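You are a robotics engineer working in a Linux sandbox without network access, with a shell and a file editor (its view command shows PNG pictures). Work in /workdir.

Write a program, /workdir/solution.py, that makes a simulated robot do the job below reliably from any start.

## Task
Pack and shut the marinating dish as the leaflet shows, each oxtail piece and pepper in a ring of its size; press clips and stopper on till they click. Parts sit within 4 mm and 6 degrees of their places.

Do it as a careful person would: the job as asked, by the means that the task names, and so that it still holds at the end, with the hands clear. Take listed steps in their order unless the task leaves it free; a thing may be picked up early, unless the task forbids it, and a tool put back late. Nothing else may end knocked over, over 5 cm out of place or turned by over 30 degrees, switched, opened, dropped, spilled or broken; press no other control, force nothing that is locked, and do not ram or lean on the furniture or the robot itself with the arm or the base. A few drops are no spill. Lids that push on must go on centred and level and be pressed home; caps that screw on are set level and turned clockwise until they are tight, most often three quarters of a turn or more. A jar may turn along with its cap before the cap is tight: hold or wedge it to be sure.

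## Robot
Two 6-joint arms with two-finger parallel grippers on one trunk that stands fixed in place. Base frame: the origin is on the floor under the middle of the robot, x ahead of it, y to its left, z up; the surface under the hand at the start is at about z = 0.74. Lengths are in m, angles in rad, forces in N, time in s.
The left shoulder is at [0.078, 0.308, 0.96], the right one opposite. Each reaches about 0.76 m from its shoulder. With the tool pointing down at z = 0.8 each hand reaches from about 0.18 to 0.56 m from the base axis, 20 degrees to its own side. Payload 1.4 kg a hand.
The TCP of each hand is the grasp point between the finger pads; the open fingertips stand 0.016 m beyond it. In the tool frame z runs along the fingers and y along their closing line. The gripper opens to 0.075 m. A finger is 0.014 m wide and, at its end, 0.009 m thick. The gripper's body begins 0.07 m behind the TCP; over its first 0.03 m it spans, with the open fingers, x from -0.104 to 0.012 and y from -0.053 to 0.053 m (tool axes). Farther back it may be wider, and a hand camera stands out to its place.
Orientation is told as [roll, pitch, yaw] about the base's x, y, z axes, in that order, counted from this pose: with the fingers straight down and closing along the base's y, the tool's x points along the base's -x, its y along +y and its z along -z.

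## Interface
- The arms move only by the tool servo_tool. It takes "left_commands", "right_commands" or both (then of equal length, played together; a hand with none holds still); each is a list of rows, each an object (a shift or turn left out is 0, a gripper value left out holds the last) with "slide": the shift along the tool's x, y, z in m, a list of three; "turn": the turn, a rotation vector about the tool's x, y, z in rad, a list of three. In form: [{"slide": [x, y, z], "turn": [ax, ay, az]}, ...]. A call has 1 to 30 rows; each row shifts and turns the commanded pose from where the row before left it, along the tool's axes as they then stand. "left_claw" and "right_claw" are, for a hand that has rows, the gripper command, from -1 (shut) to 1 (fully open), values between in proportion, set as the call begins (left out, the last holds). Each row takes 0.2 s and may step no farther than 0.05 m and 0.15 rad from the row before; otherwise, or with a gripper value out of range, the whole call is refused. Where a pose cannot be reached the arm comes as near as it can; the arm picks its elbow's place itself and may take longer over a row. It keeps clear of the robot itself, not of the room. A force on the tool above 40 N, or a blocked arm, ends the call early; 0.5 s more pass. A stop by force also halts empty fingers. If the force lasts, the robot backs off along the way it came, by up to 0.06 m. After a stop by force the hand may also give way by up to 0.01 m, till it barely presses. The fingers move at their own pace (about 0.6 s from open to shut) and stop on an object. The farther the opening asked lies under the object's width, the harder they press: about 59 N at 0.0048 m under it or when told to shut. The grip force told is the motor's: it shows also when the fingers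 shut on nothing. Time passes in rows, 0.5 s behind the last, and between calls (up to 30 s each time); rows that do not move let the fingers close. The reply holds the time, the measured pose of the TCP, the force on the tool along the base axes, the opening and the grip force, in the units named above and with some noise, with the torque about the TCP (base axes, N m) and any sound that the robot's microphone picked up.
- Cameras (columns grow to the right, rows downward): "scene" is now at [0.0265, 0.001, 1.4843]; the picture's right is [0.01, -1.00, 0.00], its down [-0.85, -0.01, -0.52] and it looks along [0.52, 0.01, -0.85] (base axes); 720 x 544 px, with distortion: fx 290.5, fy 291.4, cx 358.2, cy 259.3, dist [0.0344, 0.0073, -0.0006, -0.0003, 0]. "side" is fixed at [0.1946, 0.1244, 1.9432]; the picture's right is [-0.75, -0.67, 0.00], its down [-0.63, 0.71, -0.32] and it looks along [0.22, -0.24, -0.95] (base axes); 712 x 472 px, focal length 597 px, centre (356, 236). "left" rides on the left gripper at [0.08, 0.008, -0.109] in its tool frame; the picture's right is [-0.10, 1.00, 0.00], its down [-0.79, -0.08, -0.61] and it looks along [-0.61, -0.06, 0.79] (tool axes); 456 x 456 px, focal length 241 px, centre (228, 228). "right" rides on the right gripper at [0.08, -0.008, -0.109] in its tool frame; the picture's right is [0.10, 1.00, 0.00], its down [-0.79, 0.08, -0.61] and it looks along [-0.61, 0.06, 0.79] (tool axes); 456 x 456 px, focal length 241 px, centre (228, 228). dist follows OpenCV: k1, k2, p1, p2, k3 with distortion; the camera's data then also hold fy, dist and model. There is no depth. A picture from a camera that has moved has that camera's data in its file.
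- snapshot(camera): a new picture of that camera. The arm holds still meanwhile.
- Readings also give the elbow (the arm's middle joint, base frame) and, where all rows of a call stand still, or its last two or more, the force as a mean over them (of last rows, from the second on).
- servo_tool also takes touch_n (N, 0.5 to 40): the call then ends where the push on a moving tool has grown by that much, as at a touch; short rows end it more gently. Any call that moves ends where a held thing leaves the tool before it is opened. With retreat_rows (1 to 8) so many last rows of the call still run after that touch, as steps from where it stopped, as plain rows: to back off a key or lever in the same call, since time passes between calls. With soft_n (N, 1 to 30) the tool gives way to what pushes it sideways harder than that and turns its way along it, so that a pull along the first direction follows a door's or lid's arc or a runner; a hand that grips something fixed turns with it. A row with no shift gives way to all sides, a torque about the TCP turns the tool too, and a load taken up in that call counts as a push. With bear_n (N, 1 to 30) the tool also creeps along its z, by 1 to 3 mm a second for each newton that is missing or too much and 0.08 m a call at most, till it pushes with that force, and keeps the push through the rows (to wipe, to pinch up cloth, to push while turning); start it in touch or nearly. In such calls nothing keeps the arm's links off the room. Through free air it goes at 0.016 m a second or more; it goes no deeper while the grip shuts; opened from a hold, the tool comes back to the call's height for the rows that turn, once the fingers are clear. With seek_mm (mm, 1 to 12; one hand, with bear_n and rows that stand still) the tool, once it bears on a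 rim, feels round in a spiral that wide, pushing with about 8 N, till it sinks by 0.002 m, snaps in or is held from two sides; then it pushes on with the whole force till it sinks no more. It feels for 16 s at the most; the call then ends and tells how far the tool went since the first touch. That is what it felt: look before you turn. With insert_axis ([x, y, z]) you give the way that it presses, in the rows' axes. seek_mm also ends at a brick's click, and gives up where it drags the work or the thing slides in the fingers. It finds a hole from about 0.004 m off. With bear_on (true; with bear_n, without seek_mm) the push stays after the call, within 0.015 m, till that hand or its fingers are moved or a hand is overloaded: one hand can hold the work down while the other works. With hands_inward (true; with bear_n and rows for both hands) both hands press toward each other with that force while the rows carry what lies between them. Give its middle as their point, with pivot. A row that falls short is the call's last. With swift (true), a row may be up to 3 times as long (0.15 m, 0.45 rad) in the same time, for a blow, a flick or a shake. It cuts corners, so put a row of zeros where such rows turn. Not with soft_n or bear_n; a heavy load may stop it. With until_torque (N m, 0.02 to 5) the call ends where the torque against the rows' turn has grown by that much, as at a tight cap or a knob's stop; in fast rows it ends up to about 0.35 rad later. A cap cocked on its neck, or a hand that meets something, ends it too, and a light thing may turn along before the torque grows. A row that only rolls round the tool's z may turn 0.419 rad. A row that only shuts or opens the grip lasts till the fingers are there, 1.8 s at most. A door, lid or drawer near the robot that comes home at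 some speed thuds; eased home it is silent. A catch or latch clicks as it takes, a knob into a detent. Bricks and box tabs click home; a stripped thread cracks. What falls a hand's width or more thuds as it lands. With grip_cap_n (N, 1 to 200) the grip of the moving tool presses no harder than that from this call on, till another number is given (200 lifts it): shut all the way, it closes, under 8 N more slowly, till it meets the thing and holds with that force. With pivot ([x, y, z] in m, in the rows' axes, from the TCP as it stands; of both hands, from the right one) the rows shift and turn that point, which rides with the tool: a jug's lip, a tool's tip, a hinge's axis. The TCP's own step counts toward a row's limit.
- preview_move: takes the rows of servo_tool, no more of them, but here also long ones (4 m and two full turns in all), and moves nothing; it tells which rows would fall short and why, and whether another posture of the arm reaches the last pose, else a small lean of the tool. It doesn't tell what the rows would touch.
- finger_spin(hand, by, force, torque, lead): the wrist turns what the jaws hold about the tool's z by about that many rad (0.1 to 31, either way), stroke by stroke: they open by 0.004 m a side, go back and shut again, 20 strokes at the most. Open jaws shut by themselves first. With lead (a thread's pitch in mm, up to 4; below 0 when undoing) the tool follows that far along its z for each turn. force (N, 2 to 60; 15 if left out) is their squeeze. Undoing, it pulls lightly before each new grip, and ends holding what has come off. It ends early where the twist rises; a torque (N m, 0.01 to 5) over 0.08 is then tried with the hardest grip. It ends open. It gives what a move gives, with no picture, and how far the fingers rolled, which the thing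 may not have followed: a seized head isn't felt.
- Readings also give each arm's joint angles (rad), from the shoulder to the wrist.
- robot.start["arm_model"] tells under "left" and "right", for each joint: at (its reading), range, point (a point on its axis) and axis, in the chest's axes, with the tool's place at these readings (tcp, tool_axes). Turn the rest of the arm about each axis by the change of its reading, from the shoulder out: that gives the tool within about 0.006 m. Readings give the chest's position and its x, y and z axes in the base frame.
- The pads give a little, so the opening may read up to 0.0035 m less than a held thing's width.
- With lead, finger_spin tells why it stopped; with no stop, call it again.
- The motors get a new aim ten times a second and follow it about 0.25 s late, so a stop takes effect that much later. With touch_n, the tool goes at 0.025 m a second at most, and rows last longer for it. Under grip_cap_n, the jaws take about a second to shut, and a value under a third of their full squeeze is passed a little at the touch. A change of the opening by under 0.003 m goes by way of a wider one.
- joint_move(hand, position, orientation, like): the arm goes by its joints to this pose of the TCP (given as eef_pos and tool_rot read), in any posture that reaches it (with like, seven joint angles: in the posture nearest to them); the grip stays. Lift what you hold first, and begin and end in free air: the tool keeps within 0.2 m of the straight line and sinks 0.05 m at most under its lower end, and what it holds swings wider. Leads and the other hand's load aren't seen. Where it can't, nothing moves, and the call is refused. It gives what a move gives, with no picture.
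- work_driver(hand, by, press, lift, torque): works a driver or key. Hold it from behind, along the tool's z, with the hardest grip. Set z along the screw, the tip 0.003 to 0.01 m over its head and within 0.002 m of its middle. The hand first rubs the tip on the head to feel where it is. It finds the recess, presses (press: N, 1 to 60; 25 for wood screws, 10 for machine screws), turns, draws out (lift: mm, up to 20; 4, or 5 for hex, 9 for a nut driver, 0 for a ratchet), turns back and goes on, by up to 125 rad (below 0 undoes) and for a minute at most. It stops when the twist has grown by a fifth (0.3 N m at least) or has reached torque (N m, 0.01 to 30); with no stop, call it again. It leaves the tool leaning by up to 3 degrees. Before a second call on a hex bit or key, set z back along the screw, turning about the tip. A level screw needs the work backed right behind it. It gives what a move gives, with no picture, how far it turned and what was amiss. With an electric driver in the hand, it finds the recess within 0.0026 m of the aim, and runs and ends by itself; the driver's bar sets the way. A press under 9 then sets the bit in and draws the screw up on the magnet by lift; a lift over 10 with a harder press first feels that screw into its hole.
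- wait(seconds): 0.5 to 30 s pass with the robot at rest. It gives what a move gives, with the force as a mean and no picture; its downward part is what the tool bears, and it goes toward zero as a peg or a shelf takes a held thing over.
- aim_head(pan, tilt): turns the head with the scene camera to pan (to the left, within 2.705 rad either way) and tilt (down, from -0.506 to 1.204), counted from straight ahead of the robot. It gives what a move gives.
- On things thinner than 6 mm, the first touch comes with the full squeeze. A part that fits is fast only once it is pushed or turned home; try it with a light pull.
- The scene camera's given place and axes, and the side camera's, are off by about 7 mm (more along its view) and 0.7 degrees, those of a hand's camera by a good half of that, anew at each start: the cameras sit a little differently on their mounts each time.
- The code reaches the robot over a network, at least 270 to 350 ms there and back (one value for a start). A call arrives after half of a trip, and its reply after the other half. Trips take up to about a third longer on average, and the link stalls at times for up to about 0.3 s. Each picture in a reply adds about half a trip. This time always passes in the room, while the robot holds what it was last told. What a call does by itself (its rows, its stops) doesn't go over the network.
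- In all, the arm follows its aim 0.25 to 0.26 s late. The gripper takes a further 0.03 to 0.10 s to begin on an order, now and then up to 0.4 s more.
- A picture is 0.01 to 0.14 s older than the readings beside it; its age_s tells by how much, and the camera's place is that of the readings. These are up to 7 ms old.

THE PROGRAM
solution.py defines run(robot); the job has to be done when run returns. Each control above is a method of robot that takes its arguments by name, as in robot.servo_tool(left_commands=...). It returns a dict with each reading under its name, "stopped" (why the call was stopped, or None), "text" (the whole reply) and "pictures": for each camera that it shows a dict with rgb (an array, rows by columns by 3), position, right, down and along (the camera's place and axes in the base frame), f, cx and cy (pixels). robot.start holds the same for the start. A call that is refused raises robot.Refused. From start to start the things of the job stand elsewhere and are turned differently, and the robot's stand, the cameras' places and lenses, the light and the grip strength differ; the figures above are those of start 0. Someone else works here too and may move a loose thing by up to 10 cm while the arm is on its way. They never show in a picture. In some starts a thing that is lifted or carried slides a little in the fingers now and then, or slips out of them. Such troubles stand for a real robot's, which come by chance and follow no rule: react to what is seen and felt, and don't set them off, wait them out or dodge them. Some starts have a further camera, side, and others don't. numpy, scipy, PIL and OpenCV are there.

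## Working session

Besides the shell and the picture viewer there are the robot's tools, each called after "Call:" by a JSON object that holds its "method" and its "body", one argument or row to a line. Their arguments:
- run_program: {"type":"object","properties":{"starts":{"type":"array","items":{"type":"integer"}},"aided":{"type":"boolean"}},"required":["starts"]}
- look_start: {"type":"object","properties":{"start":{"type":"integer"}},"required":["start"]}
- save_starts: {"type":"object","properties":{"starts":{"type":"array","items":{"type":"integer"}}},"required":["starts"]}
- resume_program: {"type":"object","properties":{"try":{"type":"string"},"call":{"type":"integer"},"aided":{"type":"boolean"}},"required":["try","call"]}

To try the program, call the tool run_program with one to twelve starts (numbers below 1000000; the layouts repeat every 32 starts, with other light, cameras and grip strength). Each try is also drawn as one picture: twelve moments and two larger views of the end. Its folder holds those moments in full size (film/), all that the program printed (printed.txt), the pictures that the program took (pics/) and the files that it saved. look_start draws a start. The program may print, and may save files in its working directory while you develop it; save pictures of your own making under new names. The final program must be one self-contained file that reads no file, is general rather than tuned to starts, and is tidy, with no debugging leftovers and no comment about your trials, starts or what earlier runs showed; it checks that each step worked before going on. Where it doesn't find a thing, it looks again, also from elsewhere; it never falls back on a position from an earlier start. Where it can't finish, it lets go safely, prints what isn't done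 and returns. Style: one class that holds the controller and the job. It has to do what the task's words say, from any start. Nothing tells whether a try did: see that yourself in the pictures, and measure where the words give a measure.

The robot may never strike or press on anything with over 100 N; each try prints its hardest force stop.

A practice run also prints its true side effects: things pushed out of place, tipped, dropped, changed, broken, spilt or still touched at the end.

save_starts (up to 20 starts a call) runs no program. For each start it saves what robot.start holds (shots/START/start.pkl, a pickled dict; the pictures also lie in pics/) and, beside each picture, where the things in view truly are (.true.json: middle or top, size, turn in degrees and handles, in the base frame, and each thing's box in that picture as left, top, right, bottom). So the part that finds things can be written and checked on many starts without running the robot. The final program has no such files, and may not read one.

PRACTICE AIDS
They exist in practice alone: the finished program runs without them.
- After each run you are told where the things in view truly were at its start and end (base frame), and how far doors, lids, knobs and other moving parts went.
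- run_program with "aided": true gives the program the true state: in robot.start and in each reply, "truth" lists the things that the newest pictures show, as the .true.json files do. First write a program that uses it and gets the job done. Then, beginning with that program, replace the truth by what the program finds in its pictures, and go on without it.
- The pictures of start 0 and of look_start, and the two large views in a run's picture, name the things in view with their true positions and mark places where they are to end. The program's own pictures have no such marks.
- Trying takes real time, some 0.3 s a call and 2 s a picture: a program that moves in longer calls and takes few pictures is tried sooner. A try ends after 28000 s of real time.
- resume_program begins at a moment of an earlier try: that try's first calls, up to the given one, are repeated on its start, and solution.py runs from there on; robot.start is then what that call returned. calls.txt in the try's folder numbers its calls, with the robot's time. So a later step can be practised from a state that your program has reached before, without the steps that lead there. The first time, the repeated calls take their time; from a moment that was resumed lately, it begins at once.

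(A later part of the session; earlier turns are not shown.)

```bash
cd /workdir/dev; sed -n 330,565p src/e_job.py
```

```text
        return True

    def take_aim(self, carry, span=0.024, floor=None):
        """The tool's pose that has the held thing on its site, by sight; at the z of floor it was felt to rest."""
        hand, host, arm = carry.hand, carry.site.host, self.arms[carry.hand]
        view = self.look(hand)
        seen, site = self.check_hold(hand, view), carry.site.pose()
        if host and carry.thing.kind is not RACK:       # the rack hides the dish, which was looked at before
            pose = self.locate(view, host, span)
            if pose is not None and apart(pose @ carry.site.offset, site) < span + 0.002:
                self.update(host, pose)
                site = shift(*(pose @ carry.site.offset - carry.site.pose())[:3, 3]) @ carry.site.pose()
            elif span > 0.01:           # from close by, a poor picture only leaves the last estimate as it is
                raise Setback("the " + host.kind.name + " is not where it was seen")
        if floor is not None and seen and carry.thing.kind in FOOD:
            held = view.tool @ arm.in_hand
            ray = apply(held, (0, 0, carry.thing.kind.patch[1] * MM)) - view.camera[:3, 3]
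            sunk = (site - held + view.tool)[2, 3] - floor
            arm.in_hand = arm.as_taken = np.linalg.solve(view.tool, shift(*ray * sunk / ray[2]) @ held)
        return self.placing(carry, site, view.tool)

    def placing(self, carry, site, tool):
        """The tool's pose that has the held thing on the site; if any heading will do, it is that of the given one."""
        arm, kind = self.arms[carry.hand], carry.thing.kind
        goal = site @ turn(2, carry.spin) @ np.linalg.inv(arm.in_hand)
        if kind.turns == ANY or arm.askew and (kind is CLIP or not np.isfinite(self.strain(carry.hand, goal, 0.6))):
            return shift(*(site - tool @ arm.in_hand)[:3, 3]) @ tool
        return goal

    def release(self, hand):
        """Open the fingers and rise; return the pose in which the tool let go."""
        arm, tool = self.arms[hand], self.tool(hand)
        arm.holds = None
        self.drive(hand, [], 3, gap=arm.held_gap + RELEASE)
        self.straight(hand, self.risen(hand, tool, self.rise(tool @ arm.in_hand)), end_lag=0)
        return tool

    def bring(self, carry):
        """Lift the thing and carry it to over its site; return the tool's pose that has it on the site."""
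        hand, site, grip = carry.hand, carry.site.pose(), carry.grip.plain or carry.grip
        self.lift(hand, self.rise(carry.thing.pose) + 0.005)
        if carry.grip.skew and carry.thing.kind is RACK:
            self.check_hold(hand, self.look(hand))
        goal = self.placing(carry, site, site @ turn(2, carry.spin) @ grip.tool(carry.facing, carry.tilt))
        self.travel(hand, shift(z=self.rise(site) + 0.004) @ goal)
        return self.take_aim(carry)

    def drag(self, carry):
        """Slide the dish by the held thing, with no more force than it takes, then ease off."""
        hand, dish = carry.hand, self.one(DISH)
        start, lag, force = self.tool(hand), self.lag(hand), 5
        goal = carry.slide @ np.linalg.inv(dish.pose) @ start
        while apart(before := self.tool(hand), goal) > 0.005 and force < 28:
            way = (goal - before)[:3, 3] * (1, 1, 0)
            q = self.joints(hand, shift(*-way) @ goal)
            aim = q + lag + give(hand, q) @ way * force / np.linalg.norm(way)
            self.lead(hand, [aim])
            force += 2 if apart(self.tool(hand), goal) > apart(before, goal) - 0.002 else 0
        self.glide(hand, [self.tool(hand)], end_lag=lag)
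        moved = self.tool(hand) @ np.linalg.inv(start) @ dish.pose
        self.slid = self.slid @ np.linalg.solve(dish.pose, upright(*moved[:2, 3], dish.pose[2, 3], heading(moved)))
        self.update(dish, moved)
        if not any(clip.seat for clip in self.all(CLIP)):
            carry.thing.seat = None

    def settle(self, carry):
        """Set a thing down in the middle of its seat; only while it rests does a picture tell how far off it is."""
        hand, thing = carry.hand, carry.thing
        goal, start, caught = self.take_aim(carry, 0.006), 0.011, 0
        while (height := self.touch_down(hand, goal, start)) > 0.0055:      # caught on the ring's wall or on the rim
            if (caught := caught + 1) > 3:
                raise Setback("the " + thing.kind.name + " does not go down")
            on_wall = height < (0.013 if self.room(hand, goal[None], self.gap(hand), [thing])[0] > 0.004 else 0.0095)
            goal = self.take_aim(carry, 0.004, goal[2, 3] + height - WALL if on_wall else None)
            start = self.height(hand, goal) + 0.001
            for _ in range(0 if on_wall else min(caught, 2)):
                goal = self.sidestep(hand, goal, [thing])
        floor = goal[2, 3] + height
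        for leeway in (0.0013, 0.0017, 0.0022):     # an early stop may be friction, so it counts by half
            miss = (self.take_aim(carry, 0.004, floor - max(height, 0) / 2) - self.tool(hand))[:2, 3]
            if np.linalg.norm(miss) < leeway + 0.0007 * caught:
                return
            miss *= min(1, 0.004 / np.linalg.norm(miss))
            goal = shift(*miss, floor - self.tool(hand)[2, 3]) @ self.tool(hand)
            if height > 0.0025:     # it may rest on the ring's wall, and would drag the rack along
                sunk = self.touch_down(hand, goal, 0.005)
                floor, height = floor + sunk, height + sunk
            else:
                self.home_in(hand, shift(z=CLEAR) @ goal, self.lag(hand))

    def insert(self, carry, goal):
        """Lead the rack or the lid past the dish's rim; where it catches, the torque tells on which side."""
        hand, depth, lid = carry.hand, carry.site.depth, carry.thing.kind is LID
        through = -0.004 if lid else depth - 0.016
        way, hint, untried = None, np.zeros(3), [carry.site.pose()[:3, :2] @ way for way in AROUND]
        for sway in (0, 0, 3, 3, 5, 5):
            self.lower(hand, goal, (depth + 0.024,))
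            if way is not None:
                goal = shift(*way * (0.0015 if lid else 0.003)) @ self.take_aim(carry, 0.006)
            self.lower(hand, goal, (depth + 0.012,))
            lag, free = self.lag(hand), self.state[hand + "_torque"]
            self.touch_down(hand, shift(z=through + 0.012) @ goal, depth - through - 0.008)
            height = self.lower(hand, goal, (through,))
            x, y, _ = np.subtract(self.state[hand + "_torque"], free)
            if height > through + 0.008 and sway:
                self.push(hand, goal, lag, 3, sway)
                height = self.lower(hand, goal, (through,))
            if height < through + 0.008:
                break
            hint += np.array([y, -x, 0]) / (math.hypot(x, y) + 0.05)
            way = untried.pop(np.argmax(untried @ hint / np.linalg.norm(untried, axis=1)))
        if lid:
            self.push(hand, goal, lag, 3, 2)
            self.push(hand, goal, lag, 12)
        elif (height > through + 0.008 or self.lower(hand, goal, (0.026, 0.021)) > 0.033
              or all(self.touch_down(hand, goal) > 0.013 for _ in range(2))):
            raise Setback("the rack does not go in")

    def clicked(self):
        return self.heard.rfind("snap") > self.heard.rfind("pop")

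    def click(self, carry, goal):
        """Lead a clip or the stopper in by sight, and press till it clicks."""
        hand, depth, self.heard = carry.hand, carry.site.depth, ""

        def aim(nudge):
            return shift(*carry.site.pose()[:3, :2] @ nudge) @ self.take_aim(carry, 0.004)

        def is_in(least):       # a stopper that is held a little askew clicks only once it is let go and pressed
            return self.clicked() or carry.thing.kind is STOPPER and self.height(hand, goal) < least

        for nudge in NUDGES:
            self.lower(hand, goal, (depth + 0.015, depth + 0.006))
            goal = aim(nudge)
            if apart(goal, self.tool(hand)) > 0.0015:
                self.lower(hand, goal, (depth + 0.003,))
            free = self.lag(hand)
            leaning = free + give(hand, self.joints(hand, goal)) @ (0, 0, -2.5)
            if self.lower(hand, goal, (depth - 0.008,)) < depth - 0.003 and not self.clicked():
                goal = aim(nudge)
                self.lower(hand, goal, (-0.003,))
                for force, sway in ((2, 0), (1, 2), (1, 3.5), (10, 0)):
                    if not is_in(0.002):
                        self.push(hand, goal, leaning, force, sway)
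            if is_in(0.004):
                carry.thing.seat = carry.site
                return self.glide(hand, [self.tool(hand)], end_lag=leaning)
            self.straight(hand, shift(z=depth + 0.022) @ goal, 0.01, end_lag=free)
        raise Setback("the " + carry.thing.kind.name + " does not go in")

    def press(self, hand, thing, tool):
        """Press a clip or the stopper home with the shut fingertips, the hand turned as in the given pose."""
        top = thing.pose[:3, 3] + (0, 0, thing.hull()[:, 2].max())
        goal = shift(*top - apply(tool, (np.clip(-40 * tool[2, 0], -7, 7) * MM, 0, 16 * MM))) @ tool
        self.heard = ""
        self.travel(hand, shift(z=0.03) @ goal)
        self.drive(hand, [], 4, gap=0, grip_cap_n=30)
        self.lower(hand, goal, (0.016, 0.007))
        free = self.lag(hand)
        self.lower(hand, goal, (-0.003,))
        for force, sway in ((6, 0), (14, 0), (8, 2), (22, 0)):
            if not self.clicked():
                self.push(hand, goal, free, force, sway)
        self.straight(hand, shift(z=HOVER) @ goal, end_lag=0)

    def put(self, carry):
        hand, site, kind = carry.hand, carry.site, carry.thing.kind
        if carry.slide is not None:
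            self.drag(carry)
        elif kind in FOOD + (RACK,) and self.nearly_on(carry.thing, site):
            self.lift(hand, 0.018)
            self.settle(carry)
        elif not site.final:
            self.touch_down(hand, self.bring(carry))
        elif kind in FOOD:
            self.lower(hand, self.bring(carry), (site.depth + 0.005, 0.017))
            self.settle(carry)
        else:
            (self.insert if kind in FLAT else self.click)(carry, self.bring(carry))
        self.stand(carry.thing, site.pose() @ turn(2, heading(self.held(hand)) - heading(site.pose())))
        return self.release(hand)

    def correct(self, carry, tool, share=1.0):
        """Take the thing with the tool in this pose, and move it by that share of the way to its seat."""
        hand, thing, site = carry.hand, carry.thing, carry.site.pose()
        seat = thing.pose @ step(between(thing.pose, site @ turn(2, self.spin_on(site, thing))) * share)
        gap = self.arms[hand].held_gap + RELEASE if thing.kind in FOOD else self.opening(carry, tool)[0]
        self.travel(hand, self.above(hand, tool, gap, self.rise(thing.pose), [thing]), gap)
        self.close_on(carry, tool, gap, np.linalg.solve(tool, thing.pose))
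        if thing.kind is RACK:
            self.lift(hand, 0.018)
        self.touch_down(hand, seat @ np.linalg.inv(self.arms[hand].in_hand), 0.004)
        self.stand(thing, seat)
        return self.release(hand)

    def tumble(self, view, piece):
        """Take a fallen piece by its flanks, roll the hand and set it down; False if no hand gets at it."""
        carry, last = self.tumbling(view, piece)
        if last is None:
            return False
        hand, tool = carry.hand, piece.pose @ carry.grasp()
        gap, _ = self.opening(carry, tool)
        self.park(OTHER[hand])
        self.travel(hand, self.above(hand, tool, gap, self.rise(piece.pose), [piece]), gap)
        self.close_on(carry, tool, gap, np.linalg.inv(carry.grasp()))
        self.lift(hand, self.rise(piece.pose))
        self.travel(hand, shift(z=HOVER) @ last)
        self.touch_down(hand, last, 0.022)
        self.stand(piece, carry.site.pose())
        self.release(hand)
        return True

    def stand_up(self):
        """While a piece of oxtail is missing or in doubt, look for a fallen one and turn it; False if none is."""
        def complete():
            return sum(thing.kind in OXTAIL for thing in self.trusted()) == COUNT[SMALL] + COUNT[LARGE]

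        view = self.survey() if self.all(FALLEN) or not complete() else None
        self.things = [thing for thing in self.things if thing.kind is not FALLEN]
        for piece in [] if complete() else self.spot(self.remainder(view), (FALLEN,)):
            if not self.doubts((FALLEN,), piece.pose):
                close_up = self.go_and_look(self.nearest_hand(piece.pose), apply(piece.pose, piece.hull()))
                if (pose := lying(self.remainder(close_up), piece.pose)) is not None:
                    piece.pose, trusted = pose, self.trusted()
                    self.things = [t for t in self.things if t in trusted or apart(t.pose, pose) > 0.04] + [piece]
                    return self.tumble(view, piece)
                self.ghosts.append(piece)
        return False

    # ------------------------------------------------------------ checking

    def nearest_hand(self, pose):
        return min(SIDE, key=lambda hand: (not self.arms[hand].calibrated, apart(pose, shift(*SHOULDER[hand]))))

    def host_in_view(self, hand, host, view=None, near=None, points=None):
        """A picture of the host and its pose in it; if the given picture will not do, others are taken."""
```

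```bash
cd /workdir/dev; sed -n 225,330p src/e_job.py; sed -n 565,825p src/e_job.py
```

```text
        kind, before = thing.kind, thing.pose
        gap, _ = self.opening(carry, before @ carry.grasp())
        hover = self.above(hand, before @ carry.grasp(), gap, self.rise(before), [thing])
        self.travel(hand, hover, gap)
        pose = self.look_closely(view := self.look(hand), thing)
        if pose is None:
            self.call("wait", seconds=1.5)
            pose = self.look_closely(view := self.look(hand), thing, 0.036)
        if pose is None:
            pose = self.look_closely(view := self.go_and_look(hand, apply(before, thing.hull())), thing, 0.036)
            if pose is None:
                self.ghosts.append(thing)
                raise Setback("the " + kind.name + " is not where it was seen", thing)
            self.travel(hand, hover, gap)
        if kind is RACK and self.in_dish(before) and not thing.seat:
            self.update(self.one(DISH), thing.pose @ np.linalg.solve(before, self.one(DISH).pose))
        for other in self.things:
            if other is not thing and not other.seat and not thing.seat and not self.in_dish(pose):
                if other.distance(pose) < 0.07:
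                    self.look_closely(view, other, 0.018)
        turned = wrap(heading(pose) - heading(planned))
        if kind is SMALL or kind is LARGE and (carry.grip.turns == ANY or abs(wrap(turned, math.pi)) < 15 * DEG):
            carry.facing, carry.spin, turned = carry.facing - turned, carry.spin + turned, 0.0
        goal = shift(z=pose[2, 3] - thing.pose[2, 3]) @ thing.pose @ carry.grasp()
        gap, room = self.opening(carry, goal)
        if (thing.kind is not kind or apart(pose, before) > 0.014 or abs(turned) > 12 * DEG
                or not np.isfinite(self.strain(hand, goal, 0.4)) or room < 0):
            return False
        self.close_on(carry, goal, gap, np.linalg.inv(carry.grasp(shut=True)))
        if kind in OXTAIL:
            self.check_hold(hand, self.look(hand), resting=True)
        return True

    def sidestep(self, hand, goal, without):
        """The goal, shifted a little to the side on which the hand has most room."""
        poses = np.array([shift(math.cos(yaw) * 0.0018, math.sin(yaw) * 0.0018) @ goal for yaw in YAWS])
        return poses[self.room(hand, poses, self.gap(hand), without).argmax()]

    def close_on(self, carry, goal, gap, in_hand):
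        """Sink to the goal, where the thing has the given pose in the tool's frame, and shut the fingers."""
        hand, thing, arm = carry.hand, carry.thing, self.arms[carry.hand]
        self.lower(hand, goal, (0.036,), gap=gap)
        aim, free, height = goal, self.lag(hand), self.lower(hand, goal, (0.013, 0))
        for _ in range(3):
            if height > 0.003 and (arm.aim - self.reading(hand))[2, 3] > -0.006:        # held up by friction alone
                height = self.lower(hand, aim, (0,))
            elif height > 0.005:
                self.lower(hand, aim, (height + 0.009,), end_lag=free)
                aim = self.sidestep(hand, aim, [thing])
                height = self.lower(hand, aim, (height + 0.004, 0))
        if height > 0.006:
            raise Setback("the hand does not get down to the " + thing.kind.name)
        self.drive(hand, [], 3, gap=0, grip_cap_n=18 if thing.kind is CLIP and carry.grip.plain else thing.kind.force)
        if not 0.6 * carry.grip.width < self.gap(hand) / MM < carry.grip.width + carry.grip.spare - 2:
            raise Setback("the fingers have not got the " + thing.kind.name, thing)
        arm.holds, arm.held_gap, arm.askew = thing, self.gap(hand), abs(carry.grip.skew)
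        x, _, z = between(self.tool(hand), goal)[:3]
        arm.in_hand = arm.as_taken = shift(x, 0, z) @ in_hand

    def held(self, hand):
        return self.tool(hand) @ self.arms[hand].in_hand

    def slipped(self, hand):
        return self.gap(hand) < self.arms[hand].held_gap - 0.0075

    def pinching(self, hand):
        return self.gap(hand) > 0.003 and self.state[hand + "_finger_force"] > 5

    def risen(self, hand, tool, height):
        """The tool's pose that much higher, leaning back a little if the arm would else be stretched out."""
        leans, pivot = np.arange(4) * 2 * DEG, upright(*tool[:3, 3], self.arms[hand].swing)
        poses = shift(z=height) @ pivot @ turn(1, -leans) @ np.linalg.inv(pivot) @ tool
        return poses[(self.strain(hand, poses, 0.0) + leans / DEG).argmin()]

    def lift(self, hand, height):
        if not self.straight(hand, self.risen(hand, self.tool(hand), height)):
            raise Setback("the " + hand + " hand does not come up")

    def check_hold(self, hand, view, resting=False):
        """See how the held thing lies in the fingers now; False if the picture does not tell."""
        arm = self.arms[hand]
        thing, kind = arm.holds, arm.holds.kind
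        if self.slipped(hand):
            raise Setback("the " + kind.name + " has slipped")
        guess = view.tool @ arm.in_hand
        along = np.kron(np.eye(2), guess[:3, :3].T @ view.tool[:3, :3])
        tips = 0.05 if kind in FLAT else 0.005
        across, twist = (0.0025, 0.15) if kind in OXTAIL else (0.0012, 0.025 if kind in FLAT else 0.006)
        twist = max(twist, arm.askew / 2)
        spread = along @ np.diag([0.004, across, 0.002, tips / 3, tips, 0])
        spread = spread @ spread.T + np.diag([0, 0, 0, 1e-8, 1e-8, twist ** 2])
        looks, view = self.guise(thing), self.unobstructed(view, thing)
        start = search(looks, view, guess, 0.008, np.linspace(-2, 2, 21 if arm.askew else 5) * twist, 0.002)
        sight = fit(looks, view, guess, spread, (6, 5, 3, 2, 2), start)
        if sight.support < 0.4:
            return False
        if kind not in FLAT:        # the picture tells the bearing; the distance follows from how the thing was taken
            top = 0, 0, kind.patch[1] * MM
            middle, expected = apply(sight.pose, top), apply(view.tool @ arm.as_taken, top)
            ray = (middle - view.camera[:3, 3]) / np.linalg.norm(middle - view.camera[:3, 3])
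            slide = np.linalg.norm(np.cross(ray, expected - middle))
            weight = ray / np.square((0.0025, 0.0025, 0.0012) if resting else (0.0012, 0.0012, 0.001 + slide))
            sight.pose = shift(*ray * (weight @ (expected - middle)) / (weight @ ray)) @ sight.pose
        arm.in_hand = np.linalg.solve(view.tool, sight.pose)
        arm.as_taken = arm.in_hand if resting else arm.as_taken
        return True
        """A picture of the host and its pose in it; if the given picture will not do, others are taken."""
        views = []
        while len(views) < 3:
            if view is None:
                whole = apply(self.one(DISH).pose, box(0, 0, 140, 82, 45, 45))
                view = self.go_and_look(hand, whole if points is None or views else points, views, near=near)
            pose = self.locate(view, host)
            if pose is not None:
                self.update(host, pose)
                return view, pose
            views, view = views + [view], None
        raise Setback("the " + host.kind.name + " is not where it was seen")

    @staticmethod
    def spin_on(seat, thing):
        """The turn on the seat that is nearest to the thing's heading among those that leave it well placed."""
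        turned = heading(thing.pose) - heading(seat)
        return turned if thing.kind.turns == ANY else turned - wrap(turned, math.pi)

    def measure(self, view, host_pose, thing, site):
        """How far the thing is from its site in this picture, as a step in the site's axes; None if it is not seen."""
        place, spin = host_pose @ site.offset, turn(2, self.spin_on(site.pose(), thing))
        known, thing.pose = thing.pose, place @ spin
        pose = self.locate(view, thing, 0.015, free=True)
        thing.pose = known
        if pose is None:
            return None
        miss = between(place @ spin, pose)
        self.stand(thing, site.pose() @ spin @ upright(miss[0], miss[1], 0, miss[5]))
        return miss

    @staticmethod
    def sits(kind, miss, leeway):
        highest = miss[2] + abs(miss[3]) * 0.078 + abs(miss[4]) * 0.12
        off = np.linalg.norm(miss[:2])
        if kind is LID:
            return off < 0.0032 and highest < 0.0045
        return off < leeway if kind in FOOD else off + 0.04 * abs(miss[5]) < leeway and highest < 0.009

    def confirm(self, carry, tool):
        """Look where the thing has come to rest and set it right; it is done only once it is seen on its seat."""
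        hand, thing, site, kind = carry.hand, carry.thing, carry.site, carry.thing.kind
        if kind in CLICKING and site.final and not self.clicked():
            thing.seat = None
            self.press(hand, thing, tool)
            thing.seat = site if self.clicked() else None
        if kind in CLICKING or thing.seat or not site.final:
            return
        for share in (1.0, 0.65, 0.65, None):
            eye = self.tool(hand) @ MOUNT[hand]
            steep = kind in FOOD and apart(eye, thing.pose) < math.tan(12 * DEG) * (eye[2, 3] - thing.pose[2, 3] - 0.03)
            points = apply(thing.pose, thing.hull()) if kind in FOOD else None
            view, host_pose = self.host_in_view(hand, site.host, self.look(hand) if steep else None, points=points)
            miss = self.measure(view, host_pose, thing, site)
            if miss is None:
                raise Setback("the " + kind.name + " is not where it was put", thing)
            leeway = min((1.4 if kind is RACK else 2.0) + 0.25 * thing.tries, 3.4) * MM
            thing.seat, thing.tries = site if self.sits(kind, miss, leeway) else None, thing.tries + 1
            if thing.seat or kind is LID or not share or np.linalg.norm(miss[:2]) > 0.008:
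                return
            tool = self.correct(carry, tool, share)

    def on_lid(self):
        return [thing for thing in self.all(*CLICKING) if thing.seat]

    def press_again(self):
        """After a pop, press the parts on the lid in turn till the missing click comes, or see which one is off."""
        for thing in self.on_lid():
            carry = self.direct(thing, thing.seat, self.options(thing, thing.pose))
            if self.latched < len(self.on_lid()) and np.isfinite(carry.cost):
                self.park(OTHER[carry.hand])
                self.host_in_view(carry.hand, thing.seat.host, near=thing.pose @ carry.grasp())
                self.press(carry.hand, thing, thing.pose @ carry.grasp())
        if self.latched < len(self.on_lid()):
            self.inspect(self.on_lid())
        self.latched = len(self.on_lid())

    def inspect(self, things, closely=False):
        """Look whether these things are all still on their seats; those that are not count as loose again."""
        host = things[0].seat.host
        hand = self.nearest_hand(host.pose)
        self.park(OTHER[hand])
        view, dish_pose = self.host_in_view(hand, host.seat.host) if host.kind is RACK else (None, None)
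        if view:        # the rack creeps a little as it is packed
            self.measure(view, dish_pose, host, host.seat)
        view, host_pose = self.host_in_view(hand, host, view)
        for thing in things:
            known = thing.pose
            seen = thing.tries and not closely and self.measure(view, host_pose, thing, thing.seat) is not None
            if seen and apart(known, thing.pose) < 0.002:
                thing.pose = known
                if self.good_enough(thing, thing.seat):
                    continue
            close_up = self.host_in_view(hand, host, points=apply(thing.pose, thing.hull()))
            miss = self.measure(*close_up, thing, thing.seat)
            if miss is None or not self.sits(thing.kind, miss, 5 * MM) or not self.good_enough(thing, thing.seat):
                thing.seat = None
            if miss is None:
                raise Setback("the " + thing.kind.name + " is no longer where it was put", thing)

    def good_enough(self, thing, seat):
        """Whether the thing may stay where it is on its seat; the harder it is to set right, the more is let pass."""
        off = apart(thing.pose, seat.pose())
        if self.finishing and thing.kind in FOOD and off < 5 * MM:
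            off = self.astray(thing)
        if not min(2.3 + 0.15 * thing.tries, 3.3) * MM < off < 5 * MM:
            return off < 5 * MM
        return thing.tries > 7 or not np.isfinite(self.direct(thing, seat, self.options(thing, thing.pose)).cost)

    def centred(self, rack):
        """The pose that the rack would have in the very middle of the dish."""
        return rack.seat.pose() @ turn(2, self.spin_on(rack.seat.pose(), rack))

    def astray(self, food):
        """How far a piece is from the middle of its ring, or from where that would be if the rack were centred."""
        rack = self.one(RACK)
        return max(min(apart(food.pose, pose @ ring) for ring in RINGS) for pose in (rack.pose, self.centred(rack)))

    def touch_up(self):
        """Before the lid goes on, centre the rack and look closely at each piece; False if that has been seen to."""
        if not self.centre_rack() and self.finishing:
            return False
        self.finishing, self.stirred = True, True
        self.inspect(self.all(*FOOD), closely=True)
        self.stirred = False
        return True

    def centre_rack(self):
        """Shift the packed rack to the middle of the dish if it has crept too far out; False if there is no need."""
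        rack = self.one(RACK)
        crept = max(apart(rack.pose @ ring, self.centred(rack) @ ring) for ring in RINGS)
        if max(apart(rack.pose, self.centred(rack)), 0.7 * crept) < 3.2 * MM or self.centrings == 3:
            return False
        carry = self.direct(rack, rack.seat, self.options(rack, rack.pose))
        if not np.isfinite(carry.cost):
            return False
        hand, self.centrings, self.stirred = carry.hand, self.centrings + 1, True
        self.park(OTHER[hand])
        self.travel(hand, shift(z=self.rise(rack.pose)) @ rack.pose @ carry.grasp(), 0.03)
        self.host_in_view(hand, rack, self.look(hand))
        self.correct(carry, rack.pose @ carry.grasp())
        return True

    # ------------------------------------------------------------ the job

    def back_off(self, hand):
        """Rise toward free air, as far as the arm reaches."""
        tool = self.tool(hand)
        poses = np.array([shift(z=height) @ tool for height in np.linspace(0, np.clip(0.87 - tool[2, 3], 0, 0.07), 8)])
        self.straight(hand, poses[np.cumprod(self.strain(hand, poses[1:], 0.0) < 9).sum()], end_lag=0)

    def put_back(self, hand):
        """Set what the hand holds down where it came from."""
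        thing, tool = self.arms[hand].holds, self.tool(hand)
        back = thing.pose @ np.linalg.inv(self.arms[hand].in_hand)
        if apart(tool, back) > 0.02 or np.linalg.norm(between(tool, back)[3:]) > 5 * DEG:
            self.back_off(hand)
            self.travel(hand, shift(z=self.rise(thing.pose)) @ back)
        return self.touch_down(hand, back)

    def let_go(self):
        """Free both hands: what is still held goes back, or else straight down till it rests."""
        for hand, arm in self.arms.items():
            if thing := arm.holds:
                if not thing.seat and (self.slipped(hand) or self.attempt(lambda: self.put_back(hand)) is None):
                    self.things = [other for other in self.things if other is not thing]
                    if self.pinching(hand):
                        self.straight(hand, shift(z=TABLE - self.held(hand)[2, 3]) @ self.tool(hand), 0.007, touch_n=10)
                arm.holds = None
                self.drive(hand, [], 3, gap=arm.held_gap + RELEASE)
            for _ in range(3):
                if self.pinching(hand):
                    self.drive(hand, [], 4, gap=self.gap(hand) + 0.008)
            if self.tool(hand)[2, 3] < 0.85:
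                self.back_off(hand)

    def to_do(self):
        """The leaflet's steps that are not done, each with its empty seats."""
        def empty(kind, offset):
            return not any(thing.seat and apart(thing.seat.offset, offset) < 0.01 for thing in self.all(kind))

        steps = [(kind, host, [offset for offset in offsets if empty(kind, offset)], depth)
                 for kind, host, offsets, depth in STEPS]
        return [entry for entry in steps if entry[2]]

    def slide_back(self):
        """Return a dish that had to be slid far to where it stood; False if there is no need."""
        if apart(self.slid, np.eye(4)) < 0.04:
            return False
        carry = self.dragging(self.one(LID), self.one(DISH).pose @ np.linalg.inv(self.slid))
        if not np.isfinite(carry.cost):
            raise Setback("no hand can slide the dish back")
        self.park(OTHER[carry.hand])
        if self.grasp(carry):
            self.put(carry)
        return True

    def advance(self):
        """Make the next move of the job; False once all is done."""
        if self.latched < len(self.on_lid()):
            self.press_again()
        if self.stirred and (packed := [food for food in self.all(*FOOD) if food.seat]):
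            self.inspect(packed)
        self.stirred = False
        if not self.to_do():
            return self.slide_back()
        kind, host, offsets, depth = self.to_do()[0]
        if kind is LID and not self.covered() and self.touch_up():
            return True
        if kind in OXTAIL and self.stand_up():
            return True
        self.scan(OXTAIL if kind in OXTAIL else (kind,))
        if not self.loose(kind):
            raise Setback("a " + kind.name + " is not to be seen", *self.loose(*OXTAIL))
        for hand, arm in self.arms.items():
            if not arm.calibrated and (hand == "left" or kind is not RACK):
                self.calibrate(hand)
        if host is RACK:        # a rack that is off the dish's middle is partly made up for
            halfway = step(between(self.one(RACK).pose, self.centred(self.one(RACK))) / 2)
            offsets = [halfway @ offset for offset in offsets]
        seats = [Site(self.one(host), offset, depth, True) for offset in offsets]
        for thing, seat in ((thing, seat) for thing in self.loose(kind) for seat in seats):
            if kind in FOOD and self.good_enough(thing, seat):
                thing.seat, self.stirred = seat, True
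                return True
        carry = self.plan(self.loose(kind), seats)
        if not self.arms[carry.hand].calibrated:
            self.calibrate(carry.hand)
            return True
        self.park(OTHER[carry.hand])
        if self.grasp(carry):
            self.stirred = kind in FOOD and carry.site.final
            self.daring = self.daring if carry.slide is not None else 0.0
            self.confirm(carry, self.put(carry))
        return True

    def attempt(self, *moves):
        """The result of the last of these moves, or None if one of them meets with a setback."""
        try:
            return [move() for move in moves][-1]
        except (Setback, self.robot.Refused, ArithmeticError, ValueError, cv2.error) as setback:
            print("Setback:", *setback.args[:1])
            self.shunned += [(hand, self.tool(hand)) for hand, arm in self.arms.items() if not arm.parked]
            self.things = [thing for thing in self.things if thing.seat or thing not in setback.args[1:]]
            return None

    def run(self):
        busy, idle, most = None, 0, 0
        while busy is not False and idle < PATIENCE:
            busy = self.attempt(self.advance) if busy else self.attempt(self.let_go, self.survey, self.advance)
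            seated = sum(thing.seat is not None for thing in self.things)
            idle, most = 0 if seated > most else idle + (0.5 if busy else 1), max(most, seated)
        self.attempt(self.let_go)
        for hand in SIDE:
            self.attempt(lambda: self.park(hand))
        missing = ", ".join(f"{len(offsets)} x {kind.name}" for kind, _, offsets, _ in self.to_do())
        print("Not done: " + missing if missing else "The dish is packed and shut.")


def run(robot):
    DishPacker(robot).run()
```

```bash
cd /workdir/dev; cat src/d_survey.py
```

```text
    # ------------------------------------------------------------ knowing where things are

    def all(self, *kinds):
        return [thing for thing in self.things if thing.kind in kinds]

    def loose(self, *kinds):
        return [thing for thing in self.all(*kinds) if not thing.seat]

    def one(self, kind):
        if not self.all(kind):
            raise Setback("the " + kind.name + " is not to be seen")
        return self.all(kind)[0]

    def stand(self, thing, pose):
        """Note a thing's new pose; what is seated on it goes along."""
        for other in self.things:
            if other.seat and other.seat.host is thing:
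                self.stand(other, pose @ np.linalg.solve(thing.pose, other.pose))
        thing.pose = upright(*pose[:3, 3], heading(pose))

    def update(self, thing, pose):
        """Note a thing's new place on its level; what it is seated on goes along too."""
        pose = upright(*pose[:2, 3], thing.pose[2, 3], heading(pose))
        if thing.seat:
            self.update(thing.seat.host, pose @ np.linalg.solve(thing.pose, thing.seat.host.pose))
        else:
            self.stand(thing, pose)

    def grounds(self, kind):
        """What a thing of this kind may stand on, highest first: (pose, half length, half width)."""
        out = [(lid.pose @ shift(z=LID_TOP * MM), 0.125, 0.082) for lid in self.all(LID) if kind not in FLAT]
        for dish in self.all(DISH):
            if kind in (LID, RACK):
                out.append((dish.pose @ shift(z=(RIM - 4) * MM), 0.125, 0.082))
            elif kind is not TRAY:
                out.append((dish.pose @ shift(z=(FLOOR + PLATE) * MM), 0.121, 0.078))
        return out + [(tray.pose @ shift(z=0.004), 0.115, 0.072) for tray in self.all(TRAY) if kind is not TRAY]

    def doubts(self, kinds, pose):
        """How often a thing of these kinds was looked for in vain near this pose."""
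        return sum(ghost.kind in kinds and apart(ghost.pose, pose) < 0.03 for ghost in self.ghosts)

    def footings(self, view, kind, pose):
        """The poses that a thing may have which looks as if it had this pose on the table, the likeliest first."""
        lift = np.array([0, 0, kind.patch[1] * MM])
        pixel, poses = view.pixels(pose[:3, 3] + lift), []
        for ground, *half in self.grounds(kind):
            point = view.on_level(pixel, ground[2, 3] + lift[2]) - lift
            if (np.abs(apply(np.linalg.inv(ground), point)[:2]) < half).all():
                poses.append(upright(*point, heading(pose)))
                if kind is RACK and self.in_dish(poses[-1]) and abs(math.sin(heading(pose) - heading(ground))) < 0.15:
                    poses[-1] = self.one(DISH).pose @ shift(z=FLOOR * MM)
        return poses + [pose]

    def spot(self, view, kinds):
        """The loose things of these kinds that the picture shows, best first; those that are known stay as they are."""
        kind, height, found = kinds[-1], kinds[-1].patch[1] * MM, []
        for unlike, size, pose in patches(kind, view, TABLE):
            if kinds == OXTAIL:
                unlike = min(unlike, max(0.3, unlike - 0.35))
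            if unlike > 0.6 or not -0.8 < pose[1, 3] < 0.58:
                continue
            pixel = view.pixels(pose[:3, 3] + (0, 0, height))
            same = [thing for thing in self.all(*kinds)
                    if apart(shift(*view.on_level(pixel, thing.pose[2, 3] + height)), thing.pose) < 0.024]
            if same:
                found.append((0.0, same[0]))
                continue
            pose = min(self.footings(view, kind, pose), key=lambda pose: self.doubts(kinds, pose))
            if kind in (LID, TRAY):
                turns = np.arange(0, 180, 3) if kind is LID else np.arange(-9, 10, 3)
                sight = fit(kind, view, search(kind, view, pose, 0.009, turns * DEG, 0.003), LEVEL, (3, 2))
                pose, unlike = sight.pose, unlike + 1 - sight.contrast
                if kind is LID and sight.contrast < 0.25:
                    continue
            far = sum(max(0.0, apart(pose, dish.pose) - 0.45) for dish in self.all(DISH))
            found.append((unlike + 3 * far + 0.25 * self.doubts(kinds, pose), Thing(kind, pose, size)))
        return [thing for _, thing in sorted(found, key=lambda entry: entry[0]) if not thing.seat]

    def restock(self, view, kinds, everywhere=True):
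        """Bring the list of loose things of these kinds up to date; the head sees nearly all of the table."""
        wanted = sum(COUNT[kind] for kind in kinds) - len(self.all(*kinds)) + len(self.loose(*kinds))
        if wanted:
            old, seen = self.loose(*kinds), self.spot(view, kinds)
            moved = [thing for thing in seen if everywhere and any(apart(thing.pose, was.pose) < 0.2 for was in old)]
            kept = list(dict.fromkeys(moved + old + seen))[:wanted]
            self.things = [thing for thing in self.things if thing not in old] + kept
            self.rank_oxtail()

    def rank_oxtail(self):
        """Of the pieces whose size no hand has seen from close by, the smallest are taken for the small ones."""
        small = COUNT[SMALL] - sum(not thing.size for thing in self.all(SMALL))
        for rank, thing in enumerate(sorted((t for t in self.all(*OXTAIL) if t.size), key=lambda t: t.size)):
            thing.kind = SMALL if rank < small else LARGE

    def find_dish(self, view):
        clear = view.hidden.copy()
        for thing in self.loose(LID, TRAY):
            if thing.pose[2, 3] < TABLE + 0.03:
                view.hide(apply(thing.pose, thing.hull()))
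        known = self.all(DISH)
        if known:
            guess = search(DISH, view, known[0].pose, 0.16, np.arange(-40, 41, 5) * DEG, 0.008)
        else:
            guess = search(DISH, view, upright(0.42, -0.1, TABLE), 0.32, np.arange(0, 180, 7.5) * DEG, 0.012)
        guess = search(DISH, view, guess, 0.012, np.arange(-6, 7, 2) * DEG, 0.002)
        sight = fit(DISH, view, guess, LEVEL, (3, 2))
        view.hidden = clear
        if sight.support < 0.5:
            return
        if not known:
            self.things.append(Thing(DISH, sight.pose))
        elif apart(sight.pose, known[0].pose) > 0.014 or abs(between(known[0].pose, sight.pose)[5]) > 4 * DEG:
            self.update(known[0], sight.pose)

    def hide_leaflets(self, view):
        for block in self.leaflets:
            face = apply(block.pose, [(-0.05, y, z) for y in (-0.215, 0.215) for z in (-0.15, 0.15)])
            if view.local(face)[:, 2].min() > 0.02:
                view.hide(face)

    def survey(self):
        """Park both arms and see with the head's camera where everything is."""
        for hand in SIDE:
            self.park(hand)
        if first := not self.all(DISH):
            self.gazes += 1
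            self.call("aim_head", **GAZES[self.gazes % len(GAZES)])
        picture = self.call("snapshot", camera="scene")["pictures"]["scene"]
        view = View(picture, camera_of(picture))
        if not self.leaflets:
            board, half = turn(1, 31 * DEG) @ shift(0.05, 0, 0.15), np.array([0.05, 0.21, 0.15])
            self.leaflets = [Block(shift(*foot) @ board, half) for foot in leaflet_feet(view)]
        self.hide_leaflets(view)
        if not first:
            self.find_dish(view)
        for kind in (TRAY, RACK, LID):
            self.restock(view, (kind,))
        if first:
            self.find_dish(view)
        for kinds in ((PEPPER,), OXTAIL, (CLIP,), (STOPPER,)):
            self.restock(view, kinds)
        if first:       # what looks like raw meat before a hand has touched anything is not a fallen piece
            self.ghosts += self.spot(self.remainder(view), (FALLEN,))
        if self.things:
            span = np.vstack([apply(thing.pose, thing.hull()) for thing in self.things])[:, 1]
            self.flanks = [Block(shift(0.6, y, TABLE), np.array([0.42, 0.3, 0.11]))
                           for y in (max(span.max(), 0.3) + 0.42, min(span.min(), -0.5) - 0.42)]
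        return view

    def trusted(self):
        """The things that stand on their feet, and that no hand has looked for in vain."""
        return [thing for thing in self.things
                if thing.seat or thing.kind is not FALLEN and not self.doubts((thing.kind,), thing.pose)]

    def remainder(self, view):
        """The picture without the small things that are accounted for."""
        view = copy.copy(view)
        view.hidden = view.hidden.copy()
        for thing in self.trusted():
            if thing.kind not in FLAT:
                view.hide(apply(thing.pose, thing.hull()))
        return view

    def scan(self, kinds):
        """Go over the table with the hands' cameras till all things of these kinds are found."""
        def missing():
            return len(self.all(*kinds, FALLEN)) < sum(COUNT[kind] for kind in kinds)

        if missing():
            self.survey()
        for x, y in ((x, y) for x in (0.19, 0.4, 0.6) for y in (-0.28, -0.08, -0.48, 0.12, 0.32)):
            hand = "right" if y < 0 else "left"
            if missing() and self.arms[hand].calibrated:
                self.park(OTHER[hand])
                try:
                    view = self.go_and_look(hand, box(x / MM, y / MM, 60, 110, TABLE / MM, TABLE / MM))
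                except Setback:
                    continue
                self.hide_leaflets(view)
                self.restock(view, kinds, everywhere=False)

    def in_dish(self, pose):
        return any((np.abs(between(dish.pose, pose)[:2]) < (0.125, 0.082)).all() for dish in self.all(DISH))

    def on_rim(self, thing):
        return thing.kind is RACK and self.in_dish(thing.pose) and thing.pose[2, 3] > TABLE + 0.04

    def in_a_hand(self, thing):
        return any(arm.holds is thing for arm in self.arms.values())

    def covered(self):
        return any(self.in_dish(lid.pose) or self.in_a_hand(lid) for lid in self.all(LID))

    def screened(self, cameras, point):
        """Whether the covered dish stands between these cameras and a point beside it."""
        body = Block(self.one(DISH).pose @ shift(z=0.032), np.array([0.125, 0.082, 0.032]))
        rays = point + np.multiply.outer(np.linspace(0, 1, 25), cameras[..., :3, 3] - point)
        return (body.distance(rays) < 0).any(0) * (self.covered() and body.distance(point) > 0)

    def seen_by_food(self, thing):
        return thing.kind is DISH and self.covered() and any(food.seat for food in self.all(*FOOD))

    def guise(self, thing, alone=False):
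        """How the thing looks now: behind glass the rack is known by its rings, and joined parts are seen as one."""
        parts = [(thing, thing.kind.layers)]
        for rack in self.all(RACK):
            if rack.seat and thing.kind in (RACK, DISH) and not alone:
                parts = [(rack, [RING_WALLS]), (self.one(DISH), DISH.layers)]
            elif thing is rack and self.in_dish(rack.pose) and not self.on_rim(rack):
                parts = [(rack, [RING_WALLS])]
        if self.seen_by_food(thing):
            parts = [(food, [(colour, 0.2 * least, solids) for colour, least, solids in food.kind.layers])
                     for food in self.all(*FOOD) if food.seat]
            parts.insert(0, (thing, DISH.layers))
        if thing.kind is LID and thing.seat:
            parts += [(self.one(DISH), DISH.layers)] + [(clip, CLIP.layers) for clip in self.all(CLIP) if clip.seat]
        layers, holes = {}, None
        for part, shown in parts:
            place = np.linalg.solve(thing.pose, part.pose)
            for colour, least, solids in shown:
                key = colour, 0.05 if colour == "glass" else least
                layers.setdefault(key, []).extend(apply(place, solid) for solid in solids)
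            holes = holes if part.kind.holes is None else apply(place, part.kind.holes)
        return replace(thing.kind, layers=[(*key, solids) for key, solids in layers.items()], holes=holes)

    def unobstructed(self, view, thing):
        """The picture without the pixels where other things are in front of this one."""
        view = copy.copy(view)
        view.hidden = view.hidden.copy()
        for arm in self.arms.values():
            if arm.holds not in (None, thing) and arm.holds.kind is not LID:
                view.hide(apply(view.tool @ arm.in_hand, arm.holds.hull()))
        for rack in self.all(RACK) if thing.kind is DISH else ():
            if self.on_rim(rack) and not self.in_a_hand(rack):
                view.hide(apply(rack.pose, rack.hull() * 1.12))
        for food in self.all(*FOOD) if thing.kind in (RACK, DISH) and not self.seen_by_food(thing) else ():
            if food.seat:
                view.hide(apply(food.pose, food.hull()))
        return view

    def locate(self, view, thing, span=0.024, free=False):
        """The thing's pose in a hand's picture, or None if it is not within about that span of where it should be."""
        kind, looks, view = thing.kind, self.guise(thing), self.unobstructed(view, thing)
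        if kind in FLAT:
            spread = [0.01, 0.01, 0.012, 0.1, 0.1, 0.1] if free else [0.01, 0.01, 0.002, 0.01, 0.01, span * 4]
        else:
            spread = [0.01, 0.01, 0.001, 0.005, 0.005, 0.3 if kind.swing else 1e-4]
        yaws = np.linspace(-1, 1, 7 if kind.swing else 1) * kind.swing * (min(span / 0.024, 1) if kind in FLAT else 1)
        guesses = [search(looks, view, thing.pose, span, YAWS if kind in OXTAIL else yaws, min(0.003, span / 3))]
        if kind in OXTAIL:
            guesses = [search(looks, view, guesses[0] @ turn(2, yaw), 0.008, yaws[1::2], 0.002) for yaw in YAWS[::2]]
        reaches = (3, 2, 2) if span < 0.005 else (6, 5, 3, 2, 2) if kind in FLAT else (5, 3, 2)
        sights = [fit(looks, view, guess, spread, reaches) for guess in guesses]
        habit = 0.0 if thing.size else 0.02         # a heading that was seen before is slightly preferred
        sight = max(sights, key=lambda s: s.contrast + habit * math.cos(heading(s.pose) - heading(thing.pose)))
        if kind in (RACK, DISH) and self.one(RACK).seat and not self.covered():     # the rack has some play in the dish
            looks = self.guise(thing, alone=True)
            level = upright(*sight.pose[:2, 3], thing.pose[2, 3], heading(sight.pose))
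            start = search(looks, view, level, 0.006, np.arange(-1, 2) * DEG, 0.0015)
            alone = fit(looks, view, level, [0.01, 0.01, 0.0015, 0.005, 0.005, 0.05], (4, 3, 2, 2), start)
            sight = alone if alone.is_clear(kind, spread) else sight
        return sight.pose if sight.is_clear(kind, spread) else None

    def look_closely(self, view, thing, span=0.024):
        """Bring a loose thing's pose up to date from a hand's picture, and tell the size of oxtail by its curry."""
        for _, size, pose in patches(LARGE, view, thing.pose[2, 3]) if thing.size and thing.kind in OXTAIL else ():
            whole = view.shows(view.pixels(apply(pose, lathe((size / 2 / MM + 5, 32))))).all()
            if thing.size and whole and size > 0.025 and apart(pose, thing.pose) < 0.028:
                small = size < 0.0395 and len(self.all(SMALL)) - len(self.loose(SMALL)) < COUNT[SMALL]
                thing.kind, thing.pose, thing.size = SMALL if small else LARGE, pose, 0.0
                self.rank_oxtail()
        pose = self.locate(view, thing, span)
        if pose is not None:
            self.update(thing, pose)
        return pose
```

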